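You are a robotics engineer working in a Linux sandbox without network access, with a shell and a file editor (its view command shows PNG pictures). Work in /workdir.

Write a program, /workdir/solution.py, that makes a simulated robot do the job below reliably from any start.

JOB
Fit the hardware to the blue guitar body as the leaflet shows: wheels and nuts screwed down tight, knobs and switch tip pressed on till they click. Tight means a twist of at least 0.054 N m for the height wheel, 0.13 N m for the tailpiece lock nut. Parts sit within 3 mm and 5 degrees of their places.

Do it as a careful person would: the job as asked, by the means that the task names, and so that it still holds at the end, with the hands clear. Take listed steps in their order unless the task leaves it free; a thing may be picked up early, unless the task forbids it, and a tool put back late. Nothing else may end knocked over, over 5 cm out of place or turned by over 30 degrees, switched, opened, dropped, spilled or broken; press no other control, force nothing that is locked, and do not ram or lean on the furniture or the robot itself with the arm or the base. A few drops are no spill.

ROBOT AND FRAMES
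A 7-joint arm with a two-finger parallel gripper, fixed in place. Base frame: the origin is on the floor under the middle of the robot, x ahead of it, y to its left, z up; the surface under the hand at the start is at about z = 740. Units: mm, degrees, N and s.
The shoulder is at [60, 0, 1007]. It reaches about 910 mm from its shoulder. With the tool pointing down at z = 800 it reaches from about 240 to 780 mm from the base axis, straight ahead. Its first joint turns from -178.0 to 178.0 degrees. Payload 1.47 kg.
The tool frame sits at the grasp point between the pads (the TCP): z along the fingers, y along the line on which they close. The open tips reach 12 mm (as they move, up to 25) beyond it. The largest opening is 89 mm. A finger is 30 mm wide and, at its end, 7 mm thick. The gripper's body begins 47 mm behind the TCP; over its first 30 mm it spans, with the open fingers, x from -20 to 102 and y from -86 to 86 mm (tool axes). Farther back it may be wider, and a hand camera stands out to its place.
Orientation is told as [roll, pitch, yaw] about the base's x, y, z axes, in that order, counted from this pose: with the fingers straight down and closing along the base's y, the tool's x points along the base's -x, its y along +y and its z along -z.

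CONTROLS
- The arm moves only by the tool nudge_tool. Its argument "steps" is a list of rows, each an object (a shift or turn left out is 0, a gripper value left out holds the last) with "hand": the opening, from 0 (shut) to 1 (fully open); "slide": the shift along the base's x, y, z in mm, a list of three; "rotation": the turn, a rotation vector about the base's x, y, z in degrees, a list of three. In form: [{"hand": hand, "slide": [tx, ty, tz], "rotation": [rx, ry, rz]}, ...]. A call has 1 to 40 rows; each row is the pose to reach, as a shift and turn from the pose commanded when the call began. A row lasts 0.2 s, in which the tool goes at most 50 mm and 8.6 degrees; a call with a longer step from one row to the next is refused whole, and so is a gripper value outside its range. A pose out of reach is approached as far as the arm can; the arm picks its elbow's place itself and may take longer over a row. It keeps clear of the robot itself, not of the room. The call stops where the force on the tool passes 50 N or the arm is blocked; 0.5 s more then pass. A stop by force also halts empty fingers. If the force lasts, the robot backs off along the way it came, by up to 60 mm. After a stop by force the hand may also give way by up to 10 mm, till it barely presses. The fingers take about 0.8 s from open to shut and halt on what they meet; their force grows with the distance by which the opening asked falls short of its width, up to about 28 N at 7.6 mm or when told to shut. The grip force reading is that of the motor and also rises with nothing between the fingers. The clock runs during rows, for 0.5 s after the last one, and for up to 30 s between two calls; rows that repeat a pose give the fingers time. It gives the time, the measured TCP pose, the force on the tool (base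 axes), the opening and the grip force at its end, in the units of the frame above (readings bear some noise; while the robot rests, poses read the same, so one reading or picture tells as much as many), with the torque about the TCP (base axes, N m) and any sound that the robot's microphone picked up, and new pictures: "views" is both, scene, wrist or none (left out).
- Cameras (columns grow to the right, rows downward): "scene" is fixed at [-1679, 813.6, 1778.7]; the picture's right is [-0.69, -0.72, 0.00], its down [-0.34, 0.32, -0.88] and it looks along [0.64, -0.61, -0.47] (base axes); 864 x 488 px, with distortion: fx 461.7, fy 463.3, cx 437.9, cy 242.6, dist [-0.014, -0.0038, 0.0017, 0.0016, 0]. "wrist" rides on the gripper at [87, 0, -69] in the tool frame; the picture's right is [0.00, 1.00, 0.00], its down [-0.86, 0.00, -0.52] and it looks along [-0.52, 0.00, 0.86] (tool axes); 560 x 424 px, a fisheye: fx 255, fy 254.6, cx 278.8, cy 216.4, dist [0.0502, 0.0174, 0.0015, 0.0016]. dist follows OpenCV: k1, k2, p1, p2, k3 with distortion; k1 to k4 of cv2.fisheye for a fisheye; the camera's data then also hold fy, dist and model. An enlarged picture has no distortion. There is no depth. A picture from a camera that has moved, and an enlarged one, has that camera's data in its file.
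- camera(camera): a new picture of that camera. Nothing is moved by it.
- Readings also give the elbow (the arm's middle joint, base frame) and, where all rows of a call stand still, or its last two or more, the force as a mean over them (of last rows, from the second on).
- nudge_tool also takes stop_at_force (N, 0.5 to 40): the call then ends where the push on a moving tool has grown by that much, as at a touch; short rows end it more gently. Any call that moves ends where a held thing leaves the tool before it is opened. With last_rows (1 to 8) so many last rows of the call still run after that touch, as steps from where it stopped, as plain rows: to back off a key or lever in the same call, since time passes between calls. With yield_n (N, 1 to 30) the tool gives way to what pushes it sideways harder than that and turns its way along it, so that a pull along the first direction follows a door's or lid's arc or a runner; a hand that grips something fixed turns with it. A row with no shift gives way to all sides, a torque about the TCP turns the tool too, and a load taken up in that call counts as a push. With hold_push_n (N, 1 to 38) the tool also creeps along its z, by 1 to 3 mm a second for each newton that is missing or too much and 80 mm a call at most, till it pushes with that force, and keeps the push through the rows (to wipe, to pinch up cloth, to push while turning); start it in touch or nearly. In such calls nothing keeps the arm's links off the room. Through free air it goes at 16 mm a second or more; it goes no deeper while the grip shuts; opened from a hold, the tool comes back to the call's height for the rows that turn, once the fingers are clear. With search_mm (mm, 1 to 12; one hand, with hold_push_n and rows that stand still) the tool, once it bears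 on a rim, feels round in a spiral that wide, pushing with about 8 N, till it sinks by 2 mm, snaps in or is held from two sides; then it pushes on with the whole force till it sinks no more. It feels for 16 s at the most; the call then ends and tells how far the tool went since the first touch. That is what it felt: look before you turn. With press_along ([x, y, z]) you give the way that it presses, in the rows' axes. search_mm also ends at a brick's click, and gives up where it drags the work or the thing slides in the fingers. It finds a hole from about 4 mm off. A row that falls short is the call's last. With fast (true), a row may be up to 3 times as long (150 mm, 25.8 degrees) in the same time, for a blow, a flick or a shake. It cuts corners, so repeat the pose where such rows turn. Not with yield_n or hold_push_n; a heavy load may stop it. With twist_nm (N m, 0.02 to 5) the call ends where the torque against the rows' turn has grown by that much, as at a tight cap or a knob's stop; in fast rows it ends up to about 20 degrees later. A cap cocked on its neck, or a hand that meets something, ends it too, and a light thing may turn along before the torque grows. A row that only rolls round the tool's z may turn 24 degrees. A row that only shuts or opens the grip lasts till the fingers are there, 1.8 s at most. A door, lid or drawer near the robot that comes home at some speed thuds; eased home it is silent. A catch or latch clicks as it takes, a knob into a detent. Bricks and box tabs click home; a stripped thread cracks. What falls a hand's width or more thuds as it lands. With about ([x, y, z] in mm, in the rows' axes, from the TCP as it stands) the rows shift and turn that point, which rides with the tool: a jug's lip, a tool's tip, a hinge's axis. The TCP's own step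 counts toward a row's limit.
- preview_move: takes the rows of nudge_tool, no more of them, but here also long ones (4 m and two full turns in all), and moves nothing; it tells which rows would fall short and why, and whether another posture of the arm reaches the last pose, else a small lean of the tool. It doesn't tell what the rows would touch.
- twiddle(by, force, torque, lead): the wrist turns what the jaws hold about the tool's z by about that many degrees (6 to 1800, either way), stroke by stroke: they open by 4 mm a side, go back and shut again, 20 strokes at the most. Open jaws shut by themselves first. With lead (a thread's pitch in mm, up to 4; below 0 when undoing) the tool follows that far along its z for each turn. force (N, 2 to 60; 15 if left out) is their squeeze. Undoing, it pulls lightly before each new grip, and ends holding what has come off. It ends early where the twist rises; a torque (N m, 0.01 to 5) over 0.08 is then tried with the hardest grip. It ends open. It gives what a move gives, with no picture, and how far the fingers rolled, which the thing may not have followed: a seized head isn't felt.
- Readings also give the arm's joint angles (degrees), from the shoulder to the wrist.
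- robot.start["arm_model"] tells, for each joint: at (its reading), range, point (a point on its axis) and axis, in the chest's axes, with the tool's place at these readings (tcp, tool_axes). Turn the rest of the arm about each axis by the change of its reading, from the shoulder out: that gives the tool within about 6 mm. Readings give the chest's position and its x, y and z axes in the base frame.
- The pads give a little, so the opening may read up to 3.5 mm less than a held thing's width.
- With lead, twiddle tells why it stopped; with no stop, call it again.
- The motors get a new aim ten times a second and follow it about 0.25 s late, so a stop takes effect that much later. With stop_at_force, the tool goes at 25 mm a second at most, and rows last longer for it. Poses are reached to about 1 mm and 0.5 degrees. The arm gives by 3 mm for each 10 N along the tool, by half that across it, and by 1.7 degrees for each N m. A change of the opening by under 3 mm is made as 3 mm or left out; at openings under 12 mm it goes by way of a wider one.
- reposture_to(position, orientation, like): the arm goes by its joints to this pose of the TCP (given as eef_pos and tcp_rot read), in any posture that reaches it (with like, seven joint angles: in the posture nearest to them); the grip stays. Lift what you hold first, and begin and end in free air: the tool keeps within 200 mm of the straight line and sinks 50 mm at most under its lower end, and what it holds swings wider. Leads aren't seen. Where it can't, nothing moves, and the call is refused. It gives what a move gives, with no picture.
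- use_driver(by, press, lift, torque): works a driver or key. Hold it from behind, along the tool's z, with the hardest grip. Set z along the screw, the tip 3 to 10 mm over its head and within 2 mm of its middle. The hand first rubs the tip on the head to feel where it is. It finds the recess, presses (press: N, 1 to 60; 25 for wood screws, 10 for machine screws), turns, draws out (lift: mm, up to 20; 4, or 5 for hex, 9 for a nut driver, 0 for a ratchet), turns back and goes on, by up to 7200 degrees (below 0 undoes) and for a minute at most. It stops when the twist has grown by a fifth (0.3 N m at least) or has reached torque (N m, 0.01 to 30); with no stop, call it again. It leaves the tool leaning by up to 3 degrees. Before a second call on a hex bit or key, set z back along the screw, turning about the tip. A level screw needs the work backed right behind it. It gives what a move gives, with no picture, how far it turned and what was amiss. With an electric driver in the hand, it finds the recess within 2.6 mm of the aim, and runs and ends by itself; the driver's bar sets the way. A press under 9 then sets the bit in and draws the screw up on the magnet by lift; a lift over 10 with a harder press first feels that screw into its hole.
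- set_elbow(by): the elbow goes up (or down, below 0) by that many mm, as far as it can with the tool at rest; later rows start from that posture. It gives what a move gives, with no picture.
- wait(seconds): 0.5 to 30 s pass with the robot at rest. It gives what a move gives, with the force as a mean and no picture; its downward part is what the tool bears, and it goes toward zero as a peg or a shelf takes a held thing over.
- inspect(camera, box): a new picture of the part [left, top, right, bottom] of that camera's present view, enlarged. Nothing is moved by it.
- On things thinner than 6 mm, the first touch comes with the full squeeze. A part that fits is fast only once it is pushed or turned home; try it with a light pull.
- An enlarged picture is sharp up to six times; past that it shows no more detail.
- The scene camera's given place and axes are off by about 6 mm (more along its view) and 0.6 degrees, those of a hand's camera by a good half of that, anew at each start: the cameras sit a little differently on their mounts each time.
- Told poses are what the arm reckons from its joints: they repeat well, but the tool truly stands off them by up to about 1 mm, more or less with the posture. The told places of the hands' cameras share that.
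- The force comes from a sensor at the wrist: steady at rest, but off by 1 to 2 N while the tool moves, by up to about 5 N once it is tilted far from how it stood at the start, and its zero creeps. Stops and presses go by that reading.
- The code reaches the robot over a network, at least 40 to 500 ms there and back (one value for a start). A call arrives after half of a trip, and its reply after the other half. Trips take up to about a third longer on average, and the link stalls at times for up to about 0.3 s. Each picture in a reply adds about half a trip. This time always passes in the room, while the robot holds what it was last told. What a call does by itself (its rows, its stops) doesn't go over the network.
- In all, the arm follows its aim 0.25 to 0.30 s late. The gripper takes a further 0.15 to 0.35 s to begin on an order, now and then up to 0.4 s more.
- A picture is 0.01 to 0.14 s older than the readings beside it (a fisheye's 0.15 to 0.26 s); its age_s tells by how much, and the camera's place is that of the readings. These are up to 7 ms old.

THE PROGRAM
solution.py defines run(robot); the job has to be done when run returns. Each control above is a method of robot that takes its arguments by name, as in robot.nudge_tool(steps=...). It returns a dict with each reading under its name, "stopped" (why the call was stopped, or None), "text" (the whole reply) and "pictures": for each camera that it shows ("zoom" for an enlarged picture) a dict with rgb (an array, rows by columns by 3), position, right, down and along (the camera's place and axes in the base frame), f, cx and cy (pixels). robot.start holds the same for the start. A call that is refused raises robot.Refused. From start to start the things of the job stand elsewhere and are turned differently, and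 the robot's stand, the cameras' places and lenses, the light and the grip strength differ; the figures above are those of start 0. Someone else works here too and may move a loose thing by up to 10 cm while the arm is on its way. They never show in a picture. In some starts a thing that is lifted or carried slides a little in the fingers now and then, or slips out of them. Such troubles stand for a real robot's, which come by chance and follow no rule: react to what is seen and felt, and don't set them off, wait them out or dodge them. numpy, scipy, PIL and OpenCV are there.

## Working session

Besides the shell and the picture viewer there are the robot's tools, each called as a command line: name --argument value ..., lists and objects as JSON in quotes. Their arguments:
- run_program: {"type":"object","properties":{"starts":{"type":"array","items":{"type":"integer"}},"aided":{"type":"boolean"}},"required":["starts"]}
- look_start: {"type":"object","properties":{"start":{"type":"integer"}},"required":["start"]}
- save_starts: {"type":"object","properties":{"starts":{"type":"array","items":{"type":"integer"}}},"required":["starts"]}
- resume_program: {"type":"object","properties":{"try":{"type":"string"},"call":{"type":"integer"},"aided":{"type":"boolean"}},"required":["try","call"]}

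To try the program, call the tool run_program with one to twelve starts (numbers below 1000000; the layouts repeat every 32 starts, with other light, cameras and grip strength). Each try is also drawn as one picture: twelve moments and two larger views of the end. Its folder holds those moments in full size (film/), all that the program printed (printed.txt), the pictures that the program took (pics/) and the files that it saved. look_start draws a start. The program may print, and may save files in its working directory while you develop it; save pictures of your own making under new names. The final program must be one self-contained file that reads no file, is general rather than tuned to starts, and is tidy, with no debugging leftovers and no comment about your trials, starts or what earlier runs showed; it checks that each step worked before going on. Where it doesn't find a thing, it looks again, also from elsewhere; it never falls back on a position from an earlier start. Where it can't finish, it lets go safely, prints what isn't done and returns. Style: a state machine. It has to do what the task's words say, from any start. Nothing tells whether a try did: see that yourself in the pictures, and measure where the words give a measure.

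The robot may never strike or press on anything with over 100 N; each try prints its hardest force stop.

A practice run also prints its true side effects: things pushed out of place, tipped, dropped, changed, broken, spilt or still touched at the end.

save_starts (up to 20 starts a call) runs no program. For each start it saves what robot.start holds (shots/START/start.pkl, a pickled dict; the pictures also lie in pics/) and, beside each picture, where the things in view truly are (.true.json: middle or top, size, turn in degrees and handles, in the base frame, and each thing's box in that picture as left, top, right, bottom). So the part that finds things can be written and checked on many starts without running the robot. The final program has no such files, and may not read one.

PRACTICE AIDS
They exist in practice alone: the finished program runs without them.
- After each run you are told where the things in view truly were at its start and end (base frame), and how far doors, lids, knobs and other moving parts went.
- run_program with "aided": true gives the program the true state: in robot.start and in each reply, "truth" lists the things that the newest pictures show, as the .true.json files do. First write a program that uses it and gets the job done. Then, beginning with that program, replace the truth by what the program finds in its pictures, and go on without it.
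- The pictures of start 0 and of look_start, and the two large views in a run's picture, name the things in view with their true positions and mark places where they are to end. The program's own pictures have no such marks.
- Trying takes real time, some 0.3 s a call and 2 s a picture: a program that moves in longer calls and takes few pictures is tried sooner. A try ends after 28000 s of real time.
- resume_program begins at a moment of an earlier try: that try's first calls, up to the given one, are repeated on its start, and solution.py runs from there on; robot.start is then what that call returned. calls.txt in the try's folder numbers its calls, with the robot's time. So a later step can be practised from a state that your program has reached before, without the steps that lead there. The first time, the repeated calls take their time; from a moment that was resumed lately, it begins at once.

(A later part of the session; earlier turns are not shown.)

```bash
cd /workdir && cat src/a_geom.py src/d_parts.py src/e_arm.py
```

```text
import collections
import contextlib
import enum
import functools
import itertools
import math
from typing import NamedTuple

import cv2
import numpy as np
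from scipy.spatial import ConvexHull
from scipy.spatial.transform import Rotation

# ---------------------------------------------------------------- geometry

X, Y, Z = np.eye(3)


def unit(v):
    v = np.asarray(v, float)
    return v / (np.linalg.norm(v, axis=-1, keepdims=True) + 1e-12)


def spin(vector):
    """Rotation matrix of a rotation vector in radians."""
    return cv2.Rodrigues(np.asarray(vector, float))[0]


def turn(axis, degrees):
    return spin(unit(axis) * math.radians(degrees))


def turn_vector(R):
    """Rotation vector of a matrix, in degrees."""
    return Rotation.from_matrix(R).as_rotvec(degrees=True)


def angle(a, b):
    return math.degrees(math.acos(np.clip(unit(a) @ unit(b), -1, 1)))


def swing(a, b):
    """The shortest rotation that takes direction a to direction b."""
    axis = np.cross(a, b)
    if np.linalg.norm(axis) < 1e-9:
        axis = np.cross(a, X if abs(unit(a)[0]) < 0.9 else Y)
    return turn(axis, angle(a, b))


def bearing(v):
    return math.degrees(math.atan2(v[1], v[0]))


def heading(degrees):
    return np.array([math.cos(math.radians(degrees)), math.sin(math.radians(degrees)), 0.0])


def wrap(degrees):
    return (degrees + 180) % 360 - 180


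def plan_distance(a, b):
    return np.linalg.norm((np.asarray(a) - b)[..., :2], axis=-1)


class Pose:
    """A rigid placement: axes R and origin p."""

    def __init__(self, p=(0, 0, 0), R=np.eye(3)):
        self.p, self.R = np.array(p, float), np.array(R, float)

    def __matmul__(self, other):
        if isinstance(other, Pose):
            return Pose(self.R @ other.p + self.p, self.R @ other.R)
        return np.asarray(other, float) @ self.R.T + self.p

    def inverse(self):
        return Pose(-self.R.T @ self.p, self.R.T)

    def local(self, points):
        return (np.asarray(points, float) - self.p) @ self.R

    def shifted(self, by):
        return Pose(self.p + by, self.R)

    def turned(self, R, about):
        return Pose(about + R @ (self.p - about), R @ self.R)

    @property
    def axis(self):
        return self.R[:, 2]


# ---------------------------------------------------------------- the things of the job (mm)

BODY_OUTLINE = [
    (210, -6), (208, 50), (202, 78), (192, 102), (177, 123), (158, 138), (138, 148), (117, 154), (90, 154), (66, 150),
    (49, 144), (28, 133), (-13, 112), (-30, 105), (-48, 103), (-61, 106), (-102, 122), (-124, 126), (-145, 127),
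    (-165, 126), (-188, 118), (-196, 110), (-204, 98), (-206, 90), (-204, 78), (-192, 66), (-171, 56), (-162, 49),
    (-155, 40), (-150, 28), (-143, 27), (-143, -27), (-148, -28), (-145, -48), (-146, -56), (-150, -62), (-165, -76),
    (-170, -86), (-169, -96), (-164, -106), (-156, -114), (-146, -118), (-132, -120), (-112, -121), (-83, -117),
    (-37, -105), (-25, -104), (-17, -106), (0, -112), (26, -131), (44, -142), (70, -152), (96, -156), (119, -156),
    (144, -151), (162, -142), (177, -128), (192, -106), (202, -79), (208, -50)]
BODY_HEIGHT = 44.0
BOARD_HALF, BOARD_HEIGHT, BOARD_RIM = (450.0, 175.0), 13.0, 4.0
BENCH_FRONT, BENCH_HALF = -210.0, 645.0
CAVITY_HALF, CAVITY_DEPTH = (19.85, 35.85), 17.0

# Places on the body: from the middle of its top, towards the tail and away from the knobs.
NECK_CAVITY, BRIDGE_CAVITY, SWITCH = (-91, 0), (11, 0), (-111, 84)
POSTS, STUDS = [(55, 37), (55, -37)], [(99, 41), (99, -41)]
INNER_POTS, OUTER_POTS = [(71, -88), (123, -76)], [(101, -128), (153, -112)]

POST = [Solid([(2, 0, 0), (2, 18, 0.3), (1, 19, 1)])]
STUD = [Solid([(3, 0, 0), (3, 25, 0.3), (2, 26, 1)])]
POT = [Solid([(3, 2, 0), (3, 10.1, 1), (2.17, 11, 1)])]
LEVER = [Solid([(6, 0, 0), (6, 5, 0.5), (5, 6, 1)]), Solid([(3.6, 6, 0), (3.6, 11.5, 1)]),
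         Solid([(1.75, 11.5, 0), (1.75, 21.4, 0.3), (1.16, 22, 1)])]
FITTINGS = ([(at, POST) for at in POSTS] + [(at, STUD) for at in STUDS]
            + [(at, POT) for at in INNER_POTS + OUTER_POTS] + [(SWITCH, LEVER)])

GREY, CREAM, YELLOW = (-1, 0.23), (-1, 0.45), (0.23, 1)


def joined(list_of_edges):
    return sum(list_of_edges[1:], list_of_edges[0])


class Kind:
    """A kind of part: its solids about its foot's middle, the lines drawn on it, and how it is held.

    pitch: spacing of its edge points; tint: how much redder than blue it may look;
    waist: height at which the jaws meet it; tips: height of the finger tips when it is held upright;
    beneath: solids that do not show from above.
    """

    def __init__(self, name, solids, marks, pitch, waist, tips, tint=GREY, beneath=()):
        self.name, self.pitch, self.waist, self.tips, self.tint = name, pitch, waist, tips, tint
        self.solids = [*solids, *beneath]
        self.edges = joined([s.edges(pitch) for s in solids] + marks)
        self.hull = np.vstack([s.hull() for s in self.solids])
        self.half, self.height = self.hull[:, :2].max(0), self.hull[:, 2].max()
        self.middle = Z * self.height / 2
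        self.radius = np.linalg.norm(self.hull - self.middle, axis=1).max()
        self.round = not solids[0].half.any()

    def distance(self, points):
        return np.min([s.distance(points) for s in self.solids], 0)


def eased(radius, height, edge, half):
    """A solid whose upper and lower edges are rounded."""
    lower = [(radius - edge + 0.01, 0, 0), (radius - 0.3 * edge, 0.3 * edge, 0.4), (radius, edge, 0)]
    return Solid(lower + [(r, height - z, crease) for r, z, crease in lower[::-1]], half, sides=16)


def bore(radius, height=0.0, y=0.0):
    """The mouth of a hole, in a part's foot or at a height in its top."""
    return marking((0, y, height), radius, facing=1 if height else -1, pitch=0.8 if y == 0 else 1.2)


def bores(spacing, radius, height):
    return [bore(radius, z, y) for y in (-spacing, spacing) for z in (0, height)]


def knob(name, tint):
    return Kind(name, [Solid([(12.5, 0, 1), (11.9, 12.5, 0.4), (10.6, 14, 0.4)])],
                [marking((0, 0, 14.2), 7), bore(3.3)], 1.3, 6.5, 3.0, tint)


def humbucker(name, tint):
    poles = [marking((x, y, 26.5), 2.3) for x in (-9, 9) for y in range(-25, 26, 10)]
    return Kind(name, [eased(2.2, 26.2, 2.2, (16.75, 32.75))], poles, 2.0, 13, 15, tint)


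SADDLES = [Solid([(0.1, 10.1, 0), (0.1, 13.3, 0.7)], (1.2, 4.1), (0, 10.4 * (i - 2.5), 0), 4) for i in range(6)]
SPACER = Kind("spacer", [Solid([(6.5, 0, 1), (6.5, 7.6, 1)])], [bore(3.3), bore(3.3, 7.6)], 0.9, 3.8, 1.0)
WHEEL = Kind("height wheel", [Solid([(8.85, 2.5, 1), (8.85, 6.8, 1)])], [bore(4.5), bore(2.3), bore(2.3, 6.8)],
             1.0, 4.6, 0.0, YELLOW, beneath=[Solid([(4.5, 0, 1), (4.5, 2.5, 0)])])
TAILPIECE = Kind("tailpiece", [eased(8.9, 11, 1.0, (0, 41))], bores(41, 3.8, 11), 2.0, 5.5, 1.5)
BRIDGE = Kind("bridge", [eased(6.4, 10.1, 0.7, (0, 36.6)), *SADDLES], bores(37, 2.6, 10.1), 1.8, 5, 1.3)
NUT = Kind("lock nut", [Solid([(8.35, 0, 1), (8.35, 9, 0.5), (7.7, 9.1, 0), (7.6, 10.3, 0), (7, 11, 1)])],
           [bore(3.2)], 1.0, 4.8, 2.2)
BLACK_HUMBUCKER, GOLD_HUMBUCKER = humbucker("black humbucker", GREY), humbucker("gold humbucker", YELLOW)
PICKUP_RING = Kind("pickup ring", [Solid([(2, 0, 1), (2, 6.7, 1)], (21, 43.5))],
                   [marking((0, 0, z), 0.01, (19.5, 35.4), 1 if z else -1, 2.0) for z in (0, 6.7)], 2.0, 3.3, 0.8, CREAM)
AMBER_KNOB, BLACK_KNOB = knob("amber knob", YELLOW), knob("black knob", GREY)
SWITCH_RING = Kind("switch ring", [Solid([(17, 0, 0.3), (17, 1.6, 1)])], [bore(6.5), bore(6.5, 1.6)], 1.5, 0.8, -2.8, CREAM)
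SWITCH_TIP = Kind("switch tip", [Solid([(3.85, 0, 1), (5, 11.2, 0), (4, 14.8, 0), (1.8, 16, 0)])],
                  [bore(2.1)], 0.7, 9.5, 4.0, CREAM)
TIP_LYING_HEIGHT, TIP_LYING_TILT = 4.8, 88.7

# Kinds of the same shape; kinds that are the same either way up; kinds that may lie so low that the fingers go to the ground.
SHAPES = [[SPACER], [WHEEL], [NUT], [SWITCH_TIP], [SWITCH_RING], [AMBER_KNOB, BLACK_KNOB],
          [TAILPIECE], [BRIDGE], [PICKUP_RING], [GOLD_HUMBUCKER, BLACK_HUMBUCKER]]
REVERSIBLE = [SPACER, TAILPIECE, PICKUP_RING, SWITCH_RING]
LOW_KINDS = [WHEEL, SWITCH_RING, SWITCH_TIP]


class Step(NamedTuple):
    """A part's place, and the heights of its foot over the body: clear of its pin or rim, caught on it, and home.

    snug: the height to which it slides, if it has to be screwed (with a lead, to a torque) or pressed from there.
    """
    kind: Kind
    at: tuple
    clear: float
    caught: float
    home: float
    snug: float = None
    lead: float = 0.0
    torque: float = 0.0
    clicks: bool = False


# In the leaflet's order.
STEPS = [*(Step(SPACER, at, 26, 23.5, 0) for at in STUDS),
         *(Step(WHEEL, at, 19, 16.5, 0, snug=2.5, lead=0.7, torque=0.054) for at in POSTS),
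         Step(TAILPIECE, (99, 0), 26, 23, 7.6),
         Step(BRIDGE, (55, 0), 19, 16, 6.8),
         *(Step(NUT, at, 26, 25.1, 18.5, snug=24.5, lead=1.0, torque=0.13) for at in STUDS),
         Step(BLACK_HUMBUCKER, BRIDGE_CAVITY, 0, -3.5, -15.8),
         Step(GOLD_HUMBUCKER, NECK_CAVITY, 0, -3.5, -15.8),
         *(Step(PICKUP_RING, at, 10.4, 7, 0) for at in (BRIDGE_CAVITY, NECK_CAVITY)),
         *(Step(AMBER_KNOB, at, 11, 8.5, 2.6, snug=3.6, clicks=True) for at in INNER_POTS),
         *(Step(BLACK_KNOB, at, 11, 8.5, 2.6, snug=3.6, clicks=True) for at in OUTER_POTS),
         Step(SWITCH_RING, SWITCH, 6, 4.7, 0),
         Step(SWITCH_TIP, SWITCH, 22, 19.5, 12, snug=17, clicks=True)]

# The work board's stands: place, the parts that wait on them, and the stand itself.
STAND_HEIGHT = 8.0
PEG = [Solid([(5, 0, 0), (5, 8, 1)]), Solid([(2, 8, 0), (2, 12, 1)])]
RAILS = [block((-19, y - 3, 0), (19, y + 3, 8)) for y in (-41, 41)]
STANDS = [((275, -125), WHEEL, PEG), ((330, -125), WHEEL, PEG), ((275, -68), SPACER, PEG), ((330, -68), SPACER, PEG),
          ((400, -100), SWITCH_RING, [Solid([(11, 0, 0), (11, 8, 1)]), Solid([(5.5, 8, 0), (5.5, 12, 1)])]),
          ((400, -25), None, [Solid([(6, 0, 0), (6, 8, 1)]), Solid([(1.5, 8, 0), (1.5, 12, 1)])]),
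          ((-325, 0), PICKUP_RING, RAILS), ((-405, 0), PICKUP_RING, RAILS)]


def body_edges():
    """Edges of the bare body: its outline, and its exact features."""
    path = np.column_stack([BODY_OUTLINE, np.zeros(len(BODY_OUTLINE))])
    outline = swept_edges(path, 0 * path, [(0, -BODY_HEIGHT, 0), (0, -1.5, 1)], 5.0)
    cavities = [marking((*at, -0.15), 0.5, np.subtract(CAVITY_HALF, 0.5), pitch=2.0) for at in (NECK_CAVITY, BRIDGE_CAVITY)]
    fittings = [s.edges(1.0).placed(Pose((*at, 0))) for at, solids in FITTINGS for s in solids]
    return outline, joined(cavities + fittings)


OUTLINE_EDGES, EXACT_EDGES = body_edges()
BOARD_EDGES = (Solid([(0.01, -BOARD_HEIGHT, 1), (0.01, 0, 1)], BOARD_HALF, sides=4).edges(2.0)
               + marking((0, 0, 0), 0.01, np.subtract(BOARD_HALF, BOARD_RIM), pitch=2.0))


# ---------------------------------------------------------------- the arm and its hand

FINGERS_DOWN = np.diag([-1.0, 1.0, -1.0])
FULL_OPENING = 88.9
PAD_SETBACK = 1.5


def tip_reach(opening):
    """How far the finger tips stand beyond the TCP; they swing on links."""
    return math.sqrt(55.0 ** 2 - (opening / 2 - 9) ** 2) - 29.9


def hand_axes(yaw, lean=(0, 0, 0)):
    """Tool axes with the camera's side towards a bearing, then leaned by a rotation vector in degrees."""
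    return spin(np.radians(lean)) @ turn(Z, yaw + 180) @ FINGERS_DOWN


def yaw_and_lean(R):
    lean = swing(-Z, R[:, 2])
    return bearing(lean.T @ R[:, 0]), turn_vector(lean)


def hand_boxes(opening):
    """The hand as boxes (low corner, high corner) in tool axes: each finger from its tip up, then the rest."""
    tip, y = tip_reach(opening), opening / 2
    finger = [((-15, y, tip - 40), (15, y + 2, tip - PAD_SETBACK)), ((-16, y + 2, tip - 42), (16, y + 7, tip)),
              ((-9, y + 7, tip - 36), (9, y + 14, tip - 6.5)), ((-18, y + 1, tip - 54), (18, y + 24, tip - 36)),
              ((-18, min(y + 1, 12), -77), (18, y + 41, tip - 50))]
    mirrored = [((low[0], -high[1], low[2]), (high[0], -low[1], high[2])) for low, high in finger]
    rest = [((-20, -48, -77), (102, 48, -47)), ((-54, -58, -150), (106, 58, -77)), ((-46, -46, -290), (46, 46, -150))]
    return np.array(finger + mirrored + rest, float)


def behind_hand(points, eye, opening):
    """Which points (tool axes) the fingers or the palm hide from an eye."""
    boxes = np.vstack([hand_boxes(opening)[:10], [((-20, -48, -77), (20, 48, -47))]])
    rays = (points - eye)[..., None, :]
    rays = np.where(np.abs(rays) < 1e-9, 1e-9, rays)
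    a, b = (boxes[:, 0] - eye) / rays, (boxes[:, 1] - eye) / rays
    enter, leave = np.minimum(a, b).max(-1), np.maximum(a, b).min(-1)
    return ((enter < leave) & (enter < 1) & (leave > 0)).any(-1)


def finger_edges(opening):
    """The sides of the finger ends as the hand's camera sees them, in tool axes."""
    tip, rows = tip_reach(opening), []
    for side in (1, -1):
        for x, y, low, high in ((15, 6.8, -10, -3), (-15, 0.2, -28, -4)):
            faces = (X, side * Y) if x > 0 else (-X, -side * Y)
            rows += [[x, side * (opening / 2 + y), tip + z, *Z, *faces[0], *faces[1], 0] for z in np.linspace(low, high, 15)]
    return Edges(rows)


def box_points(low, high, spacing):
    """Points on the faces of a box."""
    ticks = [np.linspace(a, b, int((b - a) / spacing) + 2) for a, b in zip(low, high)]
    grid = np.stack(np.meshgrid(*ticks), -1).reshape(-1, 3)
    return grid[(np.isclose(grid, low) | np.isclose(grid, high)).any(1)]


@functools.lru_cache(maxsize=None)
def hand_points(opening):
    """Points on the finger ends, and points on the rest of the hand."""
    boxes = hand_boxes(opening)
    ends = [0, 1, 2, 5, 6, 7]
    return (np.vstack([box_points(*boxes[i], 3.5) for i in ends]),
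            np.vstack([box_points(*box, 14) for i, box in enumerate(boxes) if i not in ends]))


class Trouble(Exception):
    """A step did not work as planned."""


class Arm:
    """Moves the tool, and knows which poses the joints allow."""

    def __init__(self, robot):
        self.robot = robot
        model = robot.start["arm_model"]
        chest = Pose(robot.start["chest position"], np.array(robot.start["chest axes"]).T)
        self.zero, self.limits = np.array(model["at"]), np.array(model["range"])
        self.points, self.axes = chest @ np.array(model["point"]), unit(np.array(model["axis"]) @ chest.R.T)
        self.shoulder = self.points[1]
        self.bias, self.clicks = np.zeros(3), 0
        self.note(robot.start, Pose())
        self.home = self.tool

    def note(self, reply, aim):
        """Takes in a reply. The tool lands within a millimetre of its aim; a larger gap means that the aim has moved."""
        axes = Rotation.from_euler("xyz", reply["tcp_rot"], degrees=True).as_matrix() @ FINGERS_DOWN
        self.tool = Pose(reply["eef_pos"] - self.bias, axes)
        shift, twist = self.tool.p - aim.p, turn_vector(axes @ aim.R.T)
        shift *= np.where(np.abs(shift) > 1.1, 1, 0.2)
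        twist *= 1 if np.abs(twist).max() > 0.7 else 0.2
        self.aim = Pose(aim.p + shift, spin(np.radians(twist)) @ aim.R)
        self.joints = np.array(reply["joint angles"])
        self.opening, self.squeeze = reply["gripper_width"], reply["finger_force"]
        self.force, self.torque = np.array(reply["contact_force"]), np.array(reply["wrist_torque"])
        self.stopped = reply["stopped"]
        self.clicks += any(line.startswith("heard") and ("snap" in line or "click" in line) for line in reply["text"].splitlines())

    def chain(self, joints):
        """The tool's pose, and the joints' points and axes, at given readings."""
        link, points, axes = Pose(), [], []
        for point, axis, change in zip(self.points, self.axes, np.radians(joints - self.zero)):
            points.append(link @ point)
            axes.append(link.R @ axis)
            R = spin(axis * change)
            link = link @ Pose(point - R @ point, R)
        return link @ self.home, np.array(points), np.array(axes)

    def azimuth(self, point):
        return bearing(point - self.shoulder)

    def roll_of(self, pose):
        """About the last joint's reading for a pose."""
        return wrap(self.azimuth(pose.p - 247 * pose.axis) - yaw_and_lean(pose.R)[0])

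    def posture(self, pose, margin=6.0):
        """Joint readings for a pose with the elbow up and room to spare, or None."""
        if np.linalg.norm(pose.p - 247 * pose.axis - self.shoulder) > 725:
            return None
        q = np.array([self.azimuth(pose.p - 247 * pose.axis), 0, 0, 105, 0, 75, self.roll_of(pose)], float)
        freedom = np.array([1, 1, 0.02, 1, 1, 1, 1])
        for _ in range(25):
            tool, points, axes = self.chain(q)
            error = np.r_[pose.p - tool.p, 200 * cv2.Rodrigues(pose.R @ tool.R.T)[0].ravel()]
            if np.linalg.norm(error) < 1:
                spare = np.minimum(q - self.limits[:, 0], self.limits[:, 1] - q).min()
                bent = np.linalg.norm(points[5] - self.shoulder) < 641
                return q if spare > margin and bent and q[5] > 12 else None
            J = np.vstack([np.cross(axes, tool.p - points).T, 200 * axes.T])
            step = np.degrees(freedom * (J.T @ np.linalg.solve(J * freedom @ J.T + 50 * np.eye(6), error)))
            q += step * min(1, 25 / np.abs(step).max())
        return None

    def between(self, start, end, share):
        """A pose on the straight way between two, turning the way that the last joint allows."""
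        (yaw0, lean0), (yaw1, lean1) = yaw_and_lean(start.R), yaw_and_lean(end.R)
        sweep = wrap(self.azimuth(end.p - 247 * end.axis) - self.azimuth(start.p - 247 * start.axis))
        near = self.joints[6] if start is self.aim else 0
        twist = sweep - self.roll_of(end) + near + wrap(self.roll_of(start) - near)
        if abs(wrap(yaw1 - yaw0)) < 15:
            twist = wrap(yaw1 - yaw0)
        return Pose(start.p + share * (end.p - start.p), hand_axes(yaw0 + share * twist, lean0 + share * (lean1 - lean0)))

    def way(self, poses, stride=40.0):
        """Poses a row apart that lead from the tool through the given ones."""
        rows = [self.aim]
        for end in poses:
            start = rows[-1]
            fine = [self.between(start, end, share) for share in np.linspace(0, 1, 5)]
            turned = sum(np.linalg.norm(turn_vector(b.R @ a.R.T)) for a, b in zip(fine, fine[1:]))
            count = math.ceil(max(np.linalg.norm(end.p - start.p) / stride, turned / 7.5, 1))
            rows += [self.between(start, end, (i + 1) / count) for i in range(count)]
        return rows[1:]

    def send(self, poses, opening=None, **options):
        """One call, with a row for each pose."""
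        start = self.aim
        rows = [{"slide": (pose.p - start.p).tolist(), "rotation": turn_vector(pose.R @ start.R.T).tolist()} for pose in poses]
        if opening is not None:
            rows[0]["hand"] = float(np.clip(opening / FULL_OPENING, 0, 1))
        self.note(self.robot.nudge_tool(steps=rows, **options), poses[-1])

    def move(self, *poses, opening=None, stride=40.0):
        """Goes through poses in free air."""
        left = self.way(poses, stride)
        while left:
            count = 1
            while count < min(len(left), 39) and np.linalg.norm(turn_vector(left[count].R @ self.aim.R.T)) < 170:
                count += 1
            goal = left[count - 1]
            self.send(left[:count] + [goal], opening)
            if self.stopped or np.linalg.norm(self.tool.p - goal.p) > 8 or np.linalg.norm(turn_vector(self.tool.R @ goal.R.T)) > 5:
                raise Trouble(f"the arm did not get where it was sent ({self.stopped})")
            left, opening = left[count:], None

    def raise_elbow(self):
        """Rolls of the tool make the elbow sink sideways; this brings it back up."""
        upright = self.posture(self.tool, 0)
        if upright is not None and np.abs(self.joints - upright)[[2, 4]].max() > 20:
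            self.note(self.robot.set_elbow(by=300), self.aim)

    def untangle(self):
        """Brings the joints back to their usual posture, well above the bench, if they have strayed from it and can return."""
        self.raise_elbow()
        usual = self.posture(self.tool, 0)
        if usual is not None and np.abs(self.joints - usual).max() < 45:
            return
        azimuth = self.azimuth(self.tool.p)
        high = Pose([*self.tool.p[:2], max(self.tool.p[2], self.shoulder[2] - 40)], self.tool.R)
        rest = Pose(self.shoulder + 485 * heading(azimuth) + 25 * Z, hand_axes(azimuth))
        goal = dict(position=(rest.p + self.bias).tolist(), orientation=[0, 0, wrap(azimuth + 180)], like=self.posture(rest, 0).tolist())
        for start in (high, rest):
            with contextlib.suppress(Trouble):
                self.move(start)
            with contextlib.suppress(self.robot.Refused):
                self.note(self.robot.reposture_to(**goal), rest)
                break

    def grip(self, opening):
        self.send([self.aim] * 3, opening)

    def feel(self, shift, force, stride=1.0, twist=0.0, about=None):
        """Moves by a shift till something pushes back; tells whether it did. twist: degrees about an upright through a point."""
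        count = int(np.clip(math.ceil(np.linalg.norm(shift) / stride), 1, 40))
        shares = (np.arange(count) + 1) / count
        about = self.aim.p if about is None else about
        self.send([self.aim.turned(turn(Z, twist * s), about).shifted(shift * s) for s in shares], stop_at_force=force)
        return bool(self.stopped)

    def twiddle(self, **options):
        """Turns what the jaws hold; tells how many degrees the fingers rolled."""
        reply = self.robot.twiddle(**options)
        self.note(reply, self.aim)
        return abs(reply["fingers rolled"])

    def pull_tight(self):
        """Shuts the jaws, rolls them clockwise and opens them again. Tells the greatest twist that was held against them."""
        opening, slack, twists = self.opening, self.torque[2], []
        self.grip(0)
        for _ in range(8):
            self.send([self.aim.turned(turn(-Z, degrees), self.aim.p) for degrees in (2, 4, 6)])
            twists.append(self.torque[2])
        self.grip(opening)
        note("pull", slack, self.torque[2], twists, self.squeeze)  # DEV
        return max(twists) - np.mean([slack, self.torque[2]])
```

```bash
cd /workdir && cat src/m_fit.py
```

```text
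# ---------------------------------------------------------------- the job, as a state machine

ATTEMPTS = 16
HOVER_HEIGHT = 32.0
POKES = [(0, 0), (1.1, 0), (-1.1, 0), (0.5, 1), (-0.5, -1), (-0.5, 1), (0.5, -1), (2.2, 0), (-2.2, 0)]


class State(enum.Enum):
    FIND_BODY = enum.auto()
    TRUE_CAMERA = enum.auto()
    SURVEY = enum.auto()
    NEXT_STEP = enum.auto()
    LOCATE = enum.auto()
    SEARCH = enum.auto()
    PLAN = enum.auto()
    SHOVE = enum.auto()
    PICK = enum.auto()
    RESTAGE = enum.auto()
    HOVER = enum.auto()
    INSERT = enum.auto()
    SCREW = enum.auto()
    PRESS = enum.auto()
    CHECK = enum.auto()
    INSPECT = enum.auto()
    RECOVER = enum.auto()
    GIVE_UP = enum.auto()
    DONE = enum.auto()


class Fitter:
    """Each state has a method of its name, which does that state's work and gives the next state."""

    def __init__(self, robot):
        self.robot, self.arm = robot, Arm(robot)
        self.eyes = Eyes(robot, self.arm)
        self.scout = Scout(robot, self.arm, self.eyes)
        self.placed, self.attempts = {}, collections.Counter()
        self.step = self.part = self.grasp = self.push = self.place = self.failed = self.last_seen = self.doubted = None
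        self.shunned, self.misses, self.holding, self.clicks = [], [], False, 0
        self.unchecked = [step for step in STEPS if step.kind in (BRIDGE, PICKUP_RING, SWITCH_RING)]

    def run(self, state=State.FIND_BODY):
        while state is not State.DONE:
            log(self, state)  # DEV
            try:
                state = getattr(self, state.name.lower())()
            except (Trouble, self.robot.Refused) as trouble:
                print(f"Trouble in {state.name}: {trouble}")
                self.attempts[self.step] += 1
                self.failed = self.failed if state is State.RECOVER else state
                spent = self.attempts[self.step] > ATTEMPTS
                state = State.DONE if state is State.GIVE_UP else State.GIVE_UP if spent else State.RECOVER
        for step in STEPS:
            if step not in self.placed:
                print(f"Not done: the {step.kind.name} at {step.at} on the body")

    # ------------------------------------------------------------ helpers

    @property
    def world(self):
        return self.scout.world

    def planner(self, margin=1):
        return Planner(self.arm, self.eyes, self.world, self.part, self.step, self.shunned, margin)

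    def loose(self, kind):
        return [part for part in self.world.parts if part.kind is kind and not part.fitted]

    def jaws_full(self):
        """Whether the jaws are as wide as the part; a thin one may sit between the finger ends, just beyond the pads."""
        return self.grasp.width - (7 if self.part.kind is SWITCH_RING else 4) < self.arm.opening < self.grasp.width + 2.5

    def foot_height(self):
        """The height of the held part's foot over the body."""
        return self.world.body.local((self.arm.tool @ self.grasp.held).p)[2]

    def tool_for(self, height, aside=(0, 0), twist=0.0):
        """The tool's pose with the held part at a height over its place, shifted along the jaws' width and their line."""
        place = self.world.body @ Pose((*self.place.p[:2], height), turn(Z, twist) @ self.place.R)
        tool = place @ self.grasp.held.inverse()
        line = unit(tool.R[:, 1] * [1, 1, 0])
        return tool.shifted(aside[0] * np.cross(Z, line) + aside[1] * line)

    def carry(self, tool):
        """Takes the held part to a pose of the tool; from near the bench's edge it goes inward first."""
        board, relief, load = self.world.board, self.world.relief([self.part]), self.grasp.held @ self.part.kind.hull
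        room = board.local((self.arm.tool @ load).mean(0))[1] - BENCH_FRONT
        if room < 50:
            travel(self.arm, relief, self.arm.aim.shifted(board.R[:, 1] * (70 - room)), load=load)
        travel(self.arm, relief, tool, load=load)
        if not self.jaws_full():
            raise Trouble(f"the {self.part.kind.name} has left the jaws")

    def let_go(self, spare):
        """Opens the jaws by some millimetres and draws the hand back."""
        arm = self.arm
        self.part.pose, self.part.fresh, self.holding = arm.tool @ self.grasp.held, False, False
        arm.grip(min(self.grasp.width + spare, FULL_OPENING))
        self.draw_back()

    def draw_back(self):
        if self.arm.feel(-way_in(self.arm.tool.R) * STANDOFF, 12, 2.5):
            raise Trouble(f"the hand did not come away freely ({self.arm.stopped})")

    def descend(self, tool, force):
        """Goes straight to a pose, slowly at the end. Tells how far short of it a touch has left the tool."""
        arm, way = self.arm, way_in(tool.R)
        if (tool.p - arm.aim.p) @ way < 4 or not arm.feel(tool.p - 3 * way - arm.aim.p, force, 1.5):
            arm.feel(tool.p - arm.aim.p, force, 0.5)
        return (tool.p - arm.tool.p) @ way

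    def beneath(self):
        """The humbucker that the present part is to go round, if it is a pickup ring."""
        return next((part for step, part in self.placed.items() if self.step.kind is PICKUP_RING and step.at == self.step.at), None)

    # ------------------------------------------------------------ getting to know the bench

    def find_body(self):
        self.scout.find_body()
        return State.TRUE_CAMERA

    def true_camera(self):
        self.scout.true_camera()
        return State.SURVEY

    def survey(self):
        self.world.parts = self.world.parts_on_stands()
        for zones in (NEAR_ZONES, FAR_ZONES):
            if self.scout.search(zones, False, {step.kind for step in STEPS}):
                break
        return State.NEXT_STEP

    def next_step(self):
        todo = [step for step in STEPS if step not in self.placed]
        if not todo:
            return State.INSPECT
        self.step, self.part, self.shunned, self.misses = todo[0], None, [], []
        return State.LOCATE

    def locate(self):
        choices = self.loose(self.step.kind)
        if self.part not in choices:
            self.part = max(choices, key=lambda part: part.pose.axis[2], default=None)
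        if self.part is not None and not self.part.fresh:
            self.last_seen = self.part.centre
            self.part = self.scout.locate(self.part)
        return State.PLAN if self.part else State.SEARCH

    def search(self):
        """Looks for a missing part where it was last seen, then on its stand, then everywhere."""
        world, kind = self.world, self.step.kind
        if self.last_seen is not None:
            self.scout.search([tuple(world.board.local(self.last_seen)[:2])], True, [kind])
        self.scout.look_at_stands(kind)
        if world.missing([kind]):
            self.scout.search(NEAR_ZONES + FAR_ZONES, True, [kind])
        if not self.loose(kind):
            self.attempts[self.step] += ATTEMPTS // 3
            raise Trouble(f"no {kind.name} is to be seen")
        return State.LOCATE

    # ------------------------------------------------------------ taking a part

    def plan(self):
        """Chooses the first way to deal with the part that is open. A way that has been missed twice goes to the back."""
        self.attempts[self.step] += 1
        if self.attempts[self.step] > ATTEMPTS:
            return State.GIVE_UP
        rest = self.rest_of_step()
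        if rest:
            return rest
        roomy, tight = self.planner(), self.planner(0)
        ways = [roomy.direct_grasp, roomy.topple, roomy.staging_grasp, roomy.shove, tight.direct_grasp, tight.staging_grasp, tight.shove]
        for way in sorted(range(len(ways)), key=lambda way: self.misses.count(way) // 2):
            choice = ways[way]()
            if choice:
                self.misses.append(way)
                note("way", way)  # DEV
                self.grasp, self.push = (choice, None) if isinstance(choice, Grasp) else (None, choice)
                return State.PICK if self.grasp else State.SHOVE
        raise Trouble(f"there is no room to take the {self.part.kind.name}")

    def shove(self):
        """Pushes a part over, or away from what keeps the fingers from it."""
        tool, shift, opening = self.push
        travel(self.arm, self.world.relief(), tool.shifted(-way_in(tool.R) * STANDOFF), opening)
        if self.descend(tool, 3) < 2:
            self.arm.feel(shift, 5, 1.5)
            self.arm.feel(-unit(shift) * 2, 5)
            self.part.pose = self.part.pose.shifted(0.6 * (self.arm.tool.p - tool.p) * [1, 1, 0])
        self.draw_back()
        self.part.fresh = False
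        return State.LOCATE

    def pick(self):
        arm, part, grasp, kind = self.arm, self.part, self.grasp, self.part.kind
        self.shunned.append(grasp.tool)
        travel(arm, self.world.relief(), grasp.tool.shifted(-way_in(grasp.tool.R) * STANDOFF), grasp.opening)
        if self.has_moved(self.eyes.shoot(ball(part.centre, kind.radius + 10))):
            del self.shunned[-1], self.misses[-1]
            part.fresh = False
            return State.LOCATE
        to_ground = 2.5 * (hand_clearance(self.world.ground(), grasp.tool, grasp.opening, 0) < 1.2 and kind in LOW_KINDS)
        short = self.descend(grasp.tool.shifted(-Z * to_ground), 2.5)
        if short > 0.6 and not arm.stopped:
            arm.feel(way_in(grasp.tool.R) * short, 2.5)
        elif short > 1.8 + to_ground:
            raise Trouble(f"the fingers met something on their way to the {kind.name}")
        note("short", short, (grasp.tool.p - arm.tool.p) @ way_in(grasp.tool.R), end="")  # DEV
        note("ground", hand_clearance(self.world.ground(), arm.tool, arm.opening, 0), arm.stopped is not None) if to_ground else None  # DEV
        before = arm.tool  # DEV
        arm.grip(0)
        held = arm.tool.inverse() @ grasp.tool @ grasp.held
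        self.grasp = grasp._replace(held=held.shifted(Y * (grasp.held @ (Z * kind.waist) - held @ (Z * kind.waist))))
        note("gripped", arm.opening, "of", grasp.width, "F", arm.force, "lean", angle(grasp.tool.axis, -Z), "moved", arm.tool.p - before.p)  # DEV
        if not self.jaws_full():
            raise Trouble(f"the jaws shut to {arm.opening:.1f} mm, not to the width of the {kind.name}")
        self.holding, self.clicks = True, arm.clicks
        self.draw_back()
        self.misses = []
        return State.HOVER if grasp.direct else State.RESTAGE

    def has_moved(self, view):
        """Whether a view shows that the part is no longer where the grasp was planned for it."""
        part = self.part
        hidden = behind(self.world.relief([part], pins=False))
        seen, share = follow(part.kind.edges, part.pose, view, 6, (2, 2, 0.05, 0.05, 0.05, 2), hidden)
        length = match(part.kind, part.pose, [view], hidden)[1]
        note("before grasp", seen.p - part.pose.p, share, length)  # DEV
        confirmed = self.doubted is not None and np.linalg.norm(self.doubted - part.centre) < 1.5
        self.doubted = part.centre
        return not confirmed and length > 2 * part.kind.radius and (share < 0.35 or np.linalg.norm(seen.p - part.pose.p) > 1.5)

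    def restage(self):
        """Sets the held part down on a free place of the board, to take it again in a better way."""
        kind = self.part.kind
        tool = self.grasp.direct and self.planner().staging_pose(self.grasp) or self.grasp.refuge
        self.carry(tool.shifted(-way_in(tool.R) * STANDOFF))
        short = self.descend(tool.shifted(way_in(tool.R) * 0.7), 2.5)
        note("set down short", short, "lean", angle(tool.axis, -Z), "T", angle((tool @ self.grasp.held).axis, Z), self.world.board.local(tool.p))  # DEV
        self.let_go(9)
        pose = self.part.pose
        if pose.axis[2] > 0.6:
            pose = pose.turned(swing(pose.axis, Z), self.part.centre)
        self.part.pose = pose.shifted(Z * (self.world.board.p[2] - (pose @ kind.hull)[:, 2].min()))
        return State.LOCATE

    # ------------------------------------------------------------ fitting it

    def hover(self):
        """Holds the part over its place, and sees just where the two are. A slanting hand needs two views for that."""
        kind = self.part.kind
        for afresh in (False, True):
            if afresh:
                self.scout.follow_body()
            self.place = self.planner().hold_at(self.grasp)
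            if self.place is None:
                return State.RESTAGE
            spot = self.world.body @ (*self.step.at, 0)
            top = self.world.relief([self.part]).at(spot, 5) - spot[2]
            height, views = max(HOVER_HEIGHT, top + 8 + kind.half[0] * kind.round), []
            place = ball(spot + Z * top / 2, kind.radius + 12)
            if abs(self.grasp.held.axis[2]) < 0.95:
                self.carry(self.tool_for(height + 75, (-70 if kind is SWITCH_RING else 0, 0)))
                views.append(self.eyes.shoot(place))
            self.carry(self.tool_for(height))
            views.append(self.eyes.shoot(np.vstack([ball(self.arm.tool @ self.grasp.held @ kind.middle, kind.radius + 6), place])))
            if not self.sight_part(views[-1]) and self.attempts[self.step] < 4 and kind is not SWITCH_RING:
                return State.RESTAGE
            if self.sight_place(views) or afresh:
                return State.INSERT

    def sight_part(self, view):
        """Corrects the pose of the part in the jaws. Tells whether that is well known now.

        Seen at a slant, a part that sits higher looks like one that sits farther away: each gets its share.
        """
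        kind = self.part.kind
        expected, line = view.tool @ self.grasp.held, unit(view.tool.R[:, 1] * [1, 1, 0])
        axes, steepness = np.column_stack([np.cross(line, Z), line, Z]), unit(view.camera.p - expected.p)[2]
        slack = (*((0.05, 1.5, 1.5) if steepness < 0.45 else (1.5, 1.5, 0.05)), 0.3, 0.3, 0.01 if kind.round else 1)
        seen, share = follow(kind.edges, expected, view, 5, slack, behind(), axes)
        off = axes.T @ (seen.p - expected.p)
        dev_in_hand(self, view, expected, seen, share, axes)  # DEV
        if share < 0.35:
            return False
        shift = axes @ ((0.35 * off[0], off[1], 0.5 * off[0]) if 0.45 <= steepness < 0.92 else off)
        self.grasp = self.grasp._replace(held=view.tool.inverse() @ Pose(expected.p + shift, expected.R if kind.round else seen.R))
        return np.linalg.norm(off) < 2.8

    def sight_place(self, views):
        """Corrects the body's pose by what shows round the place. Tells whether that was about as expected."""
        world, under, kind = self.world, self.beneath(), self.part.kind
        frame = world.body @ Pose((*self.step.at, 0))
        if under:
            edges = under.kind.edges.placed(frame.inverse() @ under.pose)
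            hidden = behind(world.relief([self.part, under], pins=False))
        else:
            edges = EXACT_EDGES.placed(frame.inverse() @ world.body)
            edges = Edges(edges.rows[plan_distance(edges.point, np.zeros(3)) < kind.radius + 12])
            hidden = behind(world.relief([self.part], pins=False), held=Part(kind, self.grasp.held))
        seen, share = follow(edges, frame, views[0], 4, (1, 1, 0.01, 0.01, 0.01, 0.2), hidden)
        if len(views) > 1:
            seen = fit_pose(edges, seen, views, (1.2, 0.8, 0.5, 0.5), (1, 1, 1, 0.01, 0.01, 0.01), hidden)
        note("place", views[0].tool.R.T @ (seen.p - frame.p), share, agreement(edges, seen, views, hidden)[1])  # DEV
        good = share > 0.4 and plan_distance(seen.p, frame.p) < 2.5
        if good:
            world.move_body(seen.shifted(Z * (frame.p - seen.p)) @ frame.inverse() @ world.body)
        if under:
            lying = world.body.inverse() @ under.pose
            self.place = Pose(lying.p, turn(Z, wrap(2 * bearing(lying.R[:, 0])) / 2) @ self.place.R)
        return good

    def poke(self, aside, height):
        """Lowers the part from a height, twisting it if it is round and meets a rim. Tells how low its foot came."""
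        arm, step = self.arm, self.step
        twist = TWIST if step.kind.round else 0
        if arm.aim.p[2] < self.tool_for(height).p[2]:
            arm.move(Pose([*arm.aim.p[:2], self.tool_for(height).p[2]], arm.aim.R), stride=3)
        start = self.tool_for(height, aside, -twist / 2)
        arm.move(Pose([*start.p[:2], arm.aim.p[2]], start.R))
        note("poke", aside, "off", (hand_axes(yaw_and_lean(arm.tool.R)[0]).T @ ((arm.tool @ self.grasp.held).p - self.world.body @ self.place.p))[:2], end="")  # DEV
        self.descend(self.tool_for(step.caught - 0.8, aside, -twist / 2), 3)
        note("touch", self.foot_height(), arm.force, end="")  # DEV
        for way in (1, -1):
            before = self.foot_height()
            if before < step.caught:
                break
            arm.feel(-Z * min(3, before - step.caught + 2), 8, 0.4, way * twist, (arm.tool @ self.grasp.held).p)
            note("push", self.foot_height(), arm.force, end="")  # DEV
            if self.foot_height() > before - 0.5:
                break
        note("")  # DEV
        return self.foot_height()

    def insert(self):
        """Gets the part onto its pin or into its rim, and lowers it as far as the hand has room."""
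        arm, step = self.arm, self.step
        heights, free_force = [], arm.force[2]
        for aside in POKES:
            heights.append(self.poke(aside, max(heights, default=step.clear) + 2))
            if heights[-1] < step.caught or not self.jaws_full():
                break
        else:
            if min(heights) > np.median(heights) - 1 or self.poke(POKES[np.argmin(heights)], max(heights) + 2) > min(heights) + 0.6:
                raise Trouble(f"the {step.kind.name} does not go onto its place")
        if not self.jaws_full():
            raise Trouble(f"the {step.kind.name} has left the jaws")
        relief, spare = self.world.relief([self.part]), 4.5
        drops = np.arange(0, self.foot_height() - step.home + 1, 0.5)
        clear = [hand_clearance(relief, arm.aim.shifted(-Z * drop), self.grasp.width + spare) > 0.3 for drop in drops]
        room = drops[np.logical_and.accumulate(clear)].max(initial=0)
        if room > 0.5:
            self.descend(arm.aim.shifted(-Z * room), float(np.clip(5 + free_force - arm.force[2], 2, 5)))
        note("lowered", self.foot_height(), "room", room, arm.force)  # DEV
        if step.snug and self.foot_height() < step.snug - 2:
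            raise Trouble(f"the {step.kind.name} has gone down beside its pin")
        self.part.fitted, axes = True, (arm.tool @ self.grasp.held).R
        if step.lead:
            self.holding = False
        else:
            self.let_go(spare)
        self.part.pose = Pose(self.world.body @ (*self.place.p[:2], step.snug or step.home), axes)
        return State.SCREW if step.lead else State.PRESS if step.clicks else State.CHECK

    def screw(self):
        """Turns the part down its thread, and pulls it till it holds against more than its torque."""
        arm, step, body, part, kind = self.arm, self.step, self.world.body, self.part, self.part.kind
        width, axes = 2 * kind.half[0], hand_axes(arm.azimuth(part.centre))
        height = max(body.local(part.pose.p)[2], step.home)

        def at(foot):
            return Pose(body @ (*step.at, foot + max(kind.tips, 1.3) + tip_reach(width)) - axes @ self.eyes.grip_offset, axes)

        arm.grip(width + 8)
        if np.linalg.norm(arm.tool.p - at(height).p) > 5:
            travel(arm, self.world.relief(), at(height + STANDOFF))
            if self.descend(at(height), 3) > 2:
                raise Trouble(f"the fingers met something on their way to the {kind.name}")
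        arm.move(at(height))
        for _ in range(7):
            turns = np.clip((height - step.home) / step.lead + 0.5, 1, 3)
            lead = np.clip((height - step.home) / turns, 0.02, step.lead)
            rolled = arm.twiddle(by=float(360 * turns), lead=float(lead), force=15, torque=step.torque + 0.03)
            note("twiddle", turns, height, arm.stopped, rolled, arm.joints[6])  # DEV
            if arm.opening < width:
                raise Trouble(f"the {kind.name} is not between the jaws")
            height = max(height - lead * rolled / 360, step.home)
            part.pose, at_end = body @ Pose((*step.at, height)), arm.stopped or height < step.home + 0.1
            arm.move(at(height))
            dev_yaw(self) if at_end else None  # DEV
            part.fast = bool(at_end) and arm.pull_tight() > step.torque + 0.015
            dev_yaw(self) if at_end else None  # DEV
            if part.fast:
                self.draw_back()
                return State.CHECK
        raise Trouble(f"the {kind.name} does not come tight")

    def press(self):
        """Presses the part home from above with the finger tips, harder each time till it clicks."""
        arm, step, part, relief = self.arm, self.step, self.part, self.world.relief([self.part])
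        foot = self.world.body.local(part.pose.p)[2]
        opening = 0 if step.kind is SWITCH_TIP else 6
        top = self.world.body @ (*step.at, foot + step.kind.height + tip_reach(opening))
        tools = [Pose(top - R @ self.eyes.grip_offset, R) for R in map(hand_axes, range(0, 360, 30))]
        tool = min(tools, key=lambda tool: abs(arm.roll_of(tool)) + 1000 * (hand_clearance(relief, tool, opening) < 5))
        travel(arm, self.world.relief(), tool.shifted(Z * 15), opening)
        is_there = self.descend(tool.shifted(Z * (step.home - foot - 4)), 2.5) > 2
        note("press touch", self.world.body.local(arm.tool.p)[2] - tip_reach(opening) - step.kind.height)  # DEV
        for force in (20, 29, 38) if is_there else ():
            arm.feel(-Z * (force / 3 + 8), force, 0.5)
            note("press", force, self.world.body.local(arm.tool.p)[2] - tip_reach(opening) - step.kind.height, arm.force, arm.clicks - self.clicks)  # DEV
            arm.move(tool.shifted(Z), stride=3)
            part.fast = arm.clicks > self.clicks
            if part.fast:
                part.pose = Pose(self.world.body @ (*step.at, step.home), part.pose.R)
                break
        self.draw_back()
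        return State.CHECK

    def rest_of_step(self):
        """The state that carries the step on if the part, as it has been seen, is on its place; or else None."""
        step, part, body = self.step, self.part, self.world.body
        off = body.local(part.pose.p) - (*step.at, step.home)
        askew = 0 if part.kind.round else abs(wrap(2 * bearing(body.R.T @ part.pose.R[:, 0])) / 2)
        caught = off[2] < (step.caught - step.home + 0.5 if step.snug else 2.2)
        note("seat", off, angle(part.pose.axis, Z), askew) if np.linalg.norm(off) < 30 else None  # DEV
        part.fitted = np.hypot(*off[:2]) < 2.4 and max(angle(part.pose.axis, Z), askew) < 4 and caught
        if not part.fitted:
            return None
        if step.snug and not (part.fast and off[2] < 2.2):
            return State.SCREW if step.lead else State.PRESS
        self.placed[step] = part
        return State.NEXT_STEP

    def check(self):
        """Looks whether the part sits at its place; if it does not seem to, the body may have moved.

        A part that has clicked or come tight counts as fitted unless it is seen to stand too high.
        """
        world, part, kind = self.world, self.part, self.part.kind
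        self.attempts[self.step] += 1
        if self.attempts[self.step] > ATTEMPTS:
            return State.GIVE_UP
        self.placed.pop(self.step, None)
        self.arm.grip(FULL_OPENING)
        for afresh in (False, True):
            if afresh:
                self.scout.follow_body()
            views = self.scout.views_round(part.centre, kind.radius + 13, [part])
            hidden, expected = behind(world.relief([part], pins=False)), part.pose
            fits = [fit_pose(kind.edges, expected.shifted(Z * up), views, (2, 2, 1.2, 1.2, 0.7, 0.5, 0.5), (2, 2, 2, 3, 3, 3), hidden)
                    for up in (0, 3, 6)]
            share, part.pose = max(((match(kind, fit, views, hidden)[0], fit) for fit in fits), key=lambda fit: fit[0])
            note("check", share, len(views), end="")  # DEV
            OVER.append((len(SHOTS) - 1, kind.name, part.pose.p, part.pose.R))  # DEV
            rest = share > 0.42 and self.rest_of_step()
            if rest:
                return rest
            part.pose, part.fitted = expected, True
        if part.fast:
            self.placed[self.step] = part
            return State.NEXT_STEP
        print(f"The {kind.name} does not sit at its place")
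        part.fitted = part.fresh = False
        return State.LOCATE

    def inspect(self):
        """At the end, checks once more each part that nothing holds down."""
        if not self.unchecked:
            return State.DONE
        self.step = self.unchecked.pop(0)
        self.part, self.shunned, self.misses = self.placed[self.step], [], []
        return State.CHECK

    # ------------------------------------------------------------ when something has gone wrong

    def free_hand(self):
        """Takes the hand away from whatever it is near. What does not come along freely is let go where it is."""
        arm, part = self.arm, self.part
        if self.holding and (self.failed is State.PICK or not self.jaws_full()):
            pose, self.holding = arm.tool @ self.grasp.held, False
            part.pose = pose.shifted(Z * (self.world.ground().at(pose.p) - (pose @ part.kind.hull)[:, 2].min()))
        if self.failed in (State.PICK, State.SCREW):
            arm.grip(self.grasp.opening if self.failed is State.PICK else 2 * part.kind.half[0] + 8)
        if self.world is None or hand_clearance(self.world.relief(), arm.tool, arm.opening, 8) < 0.7 * STANDOFF:
            try:
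                self.draw_back()
            except Trouble:
                if not self.holding:
                    raise
                self.let_go(6)
        arm.untangle()

    def recover(self):
        """Picks the work up again from what the hand holds once it is free."""
        part = self.part
        self.free_hand()
        if self.failed in (State.FIND_BODY, State.TRUE_CAMERA):
            return State.FIND_BODY
        if self.failed is State.SURVEY:
            return State.SURVEY
        if self.holding:
            part.fitted = False
            return State.HOVER if part.kind is SWITCH_RING else State.RESTAGE
        if part is not None:
            part.fresh = False
        return State.CHECK if part is not None and part.fitted else State.LOCATE

    def give_up(self):
        """Sets down what the hand holds, on a free place or else right below it, and takes the hand away."""
        arm = self.arm
        for _ in range(3):
            with contextlib.suppress(Trouble, self.robot.Refused):
                self.free_hand()
                if self.holding:
                    self.restage()
                break
        if self.holding and self.descend(Pose([*arm.aim.p[:2], self.world.bench], arm.aim.R), 3) > 2:
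            self.let_go(9)
        return State.DONE
```

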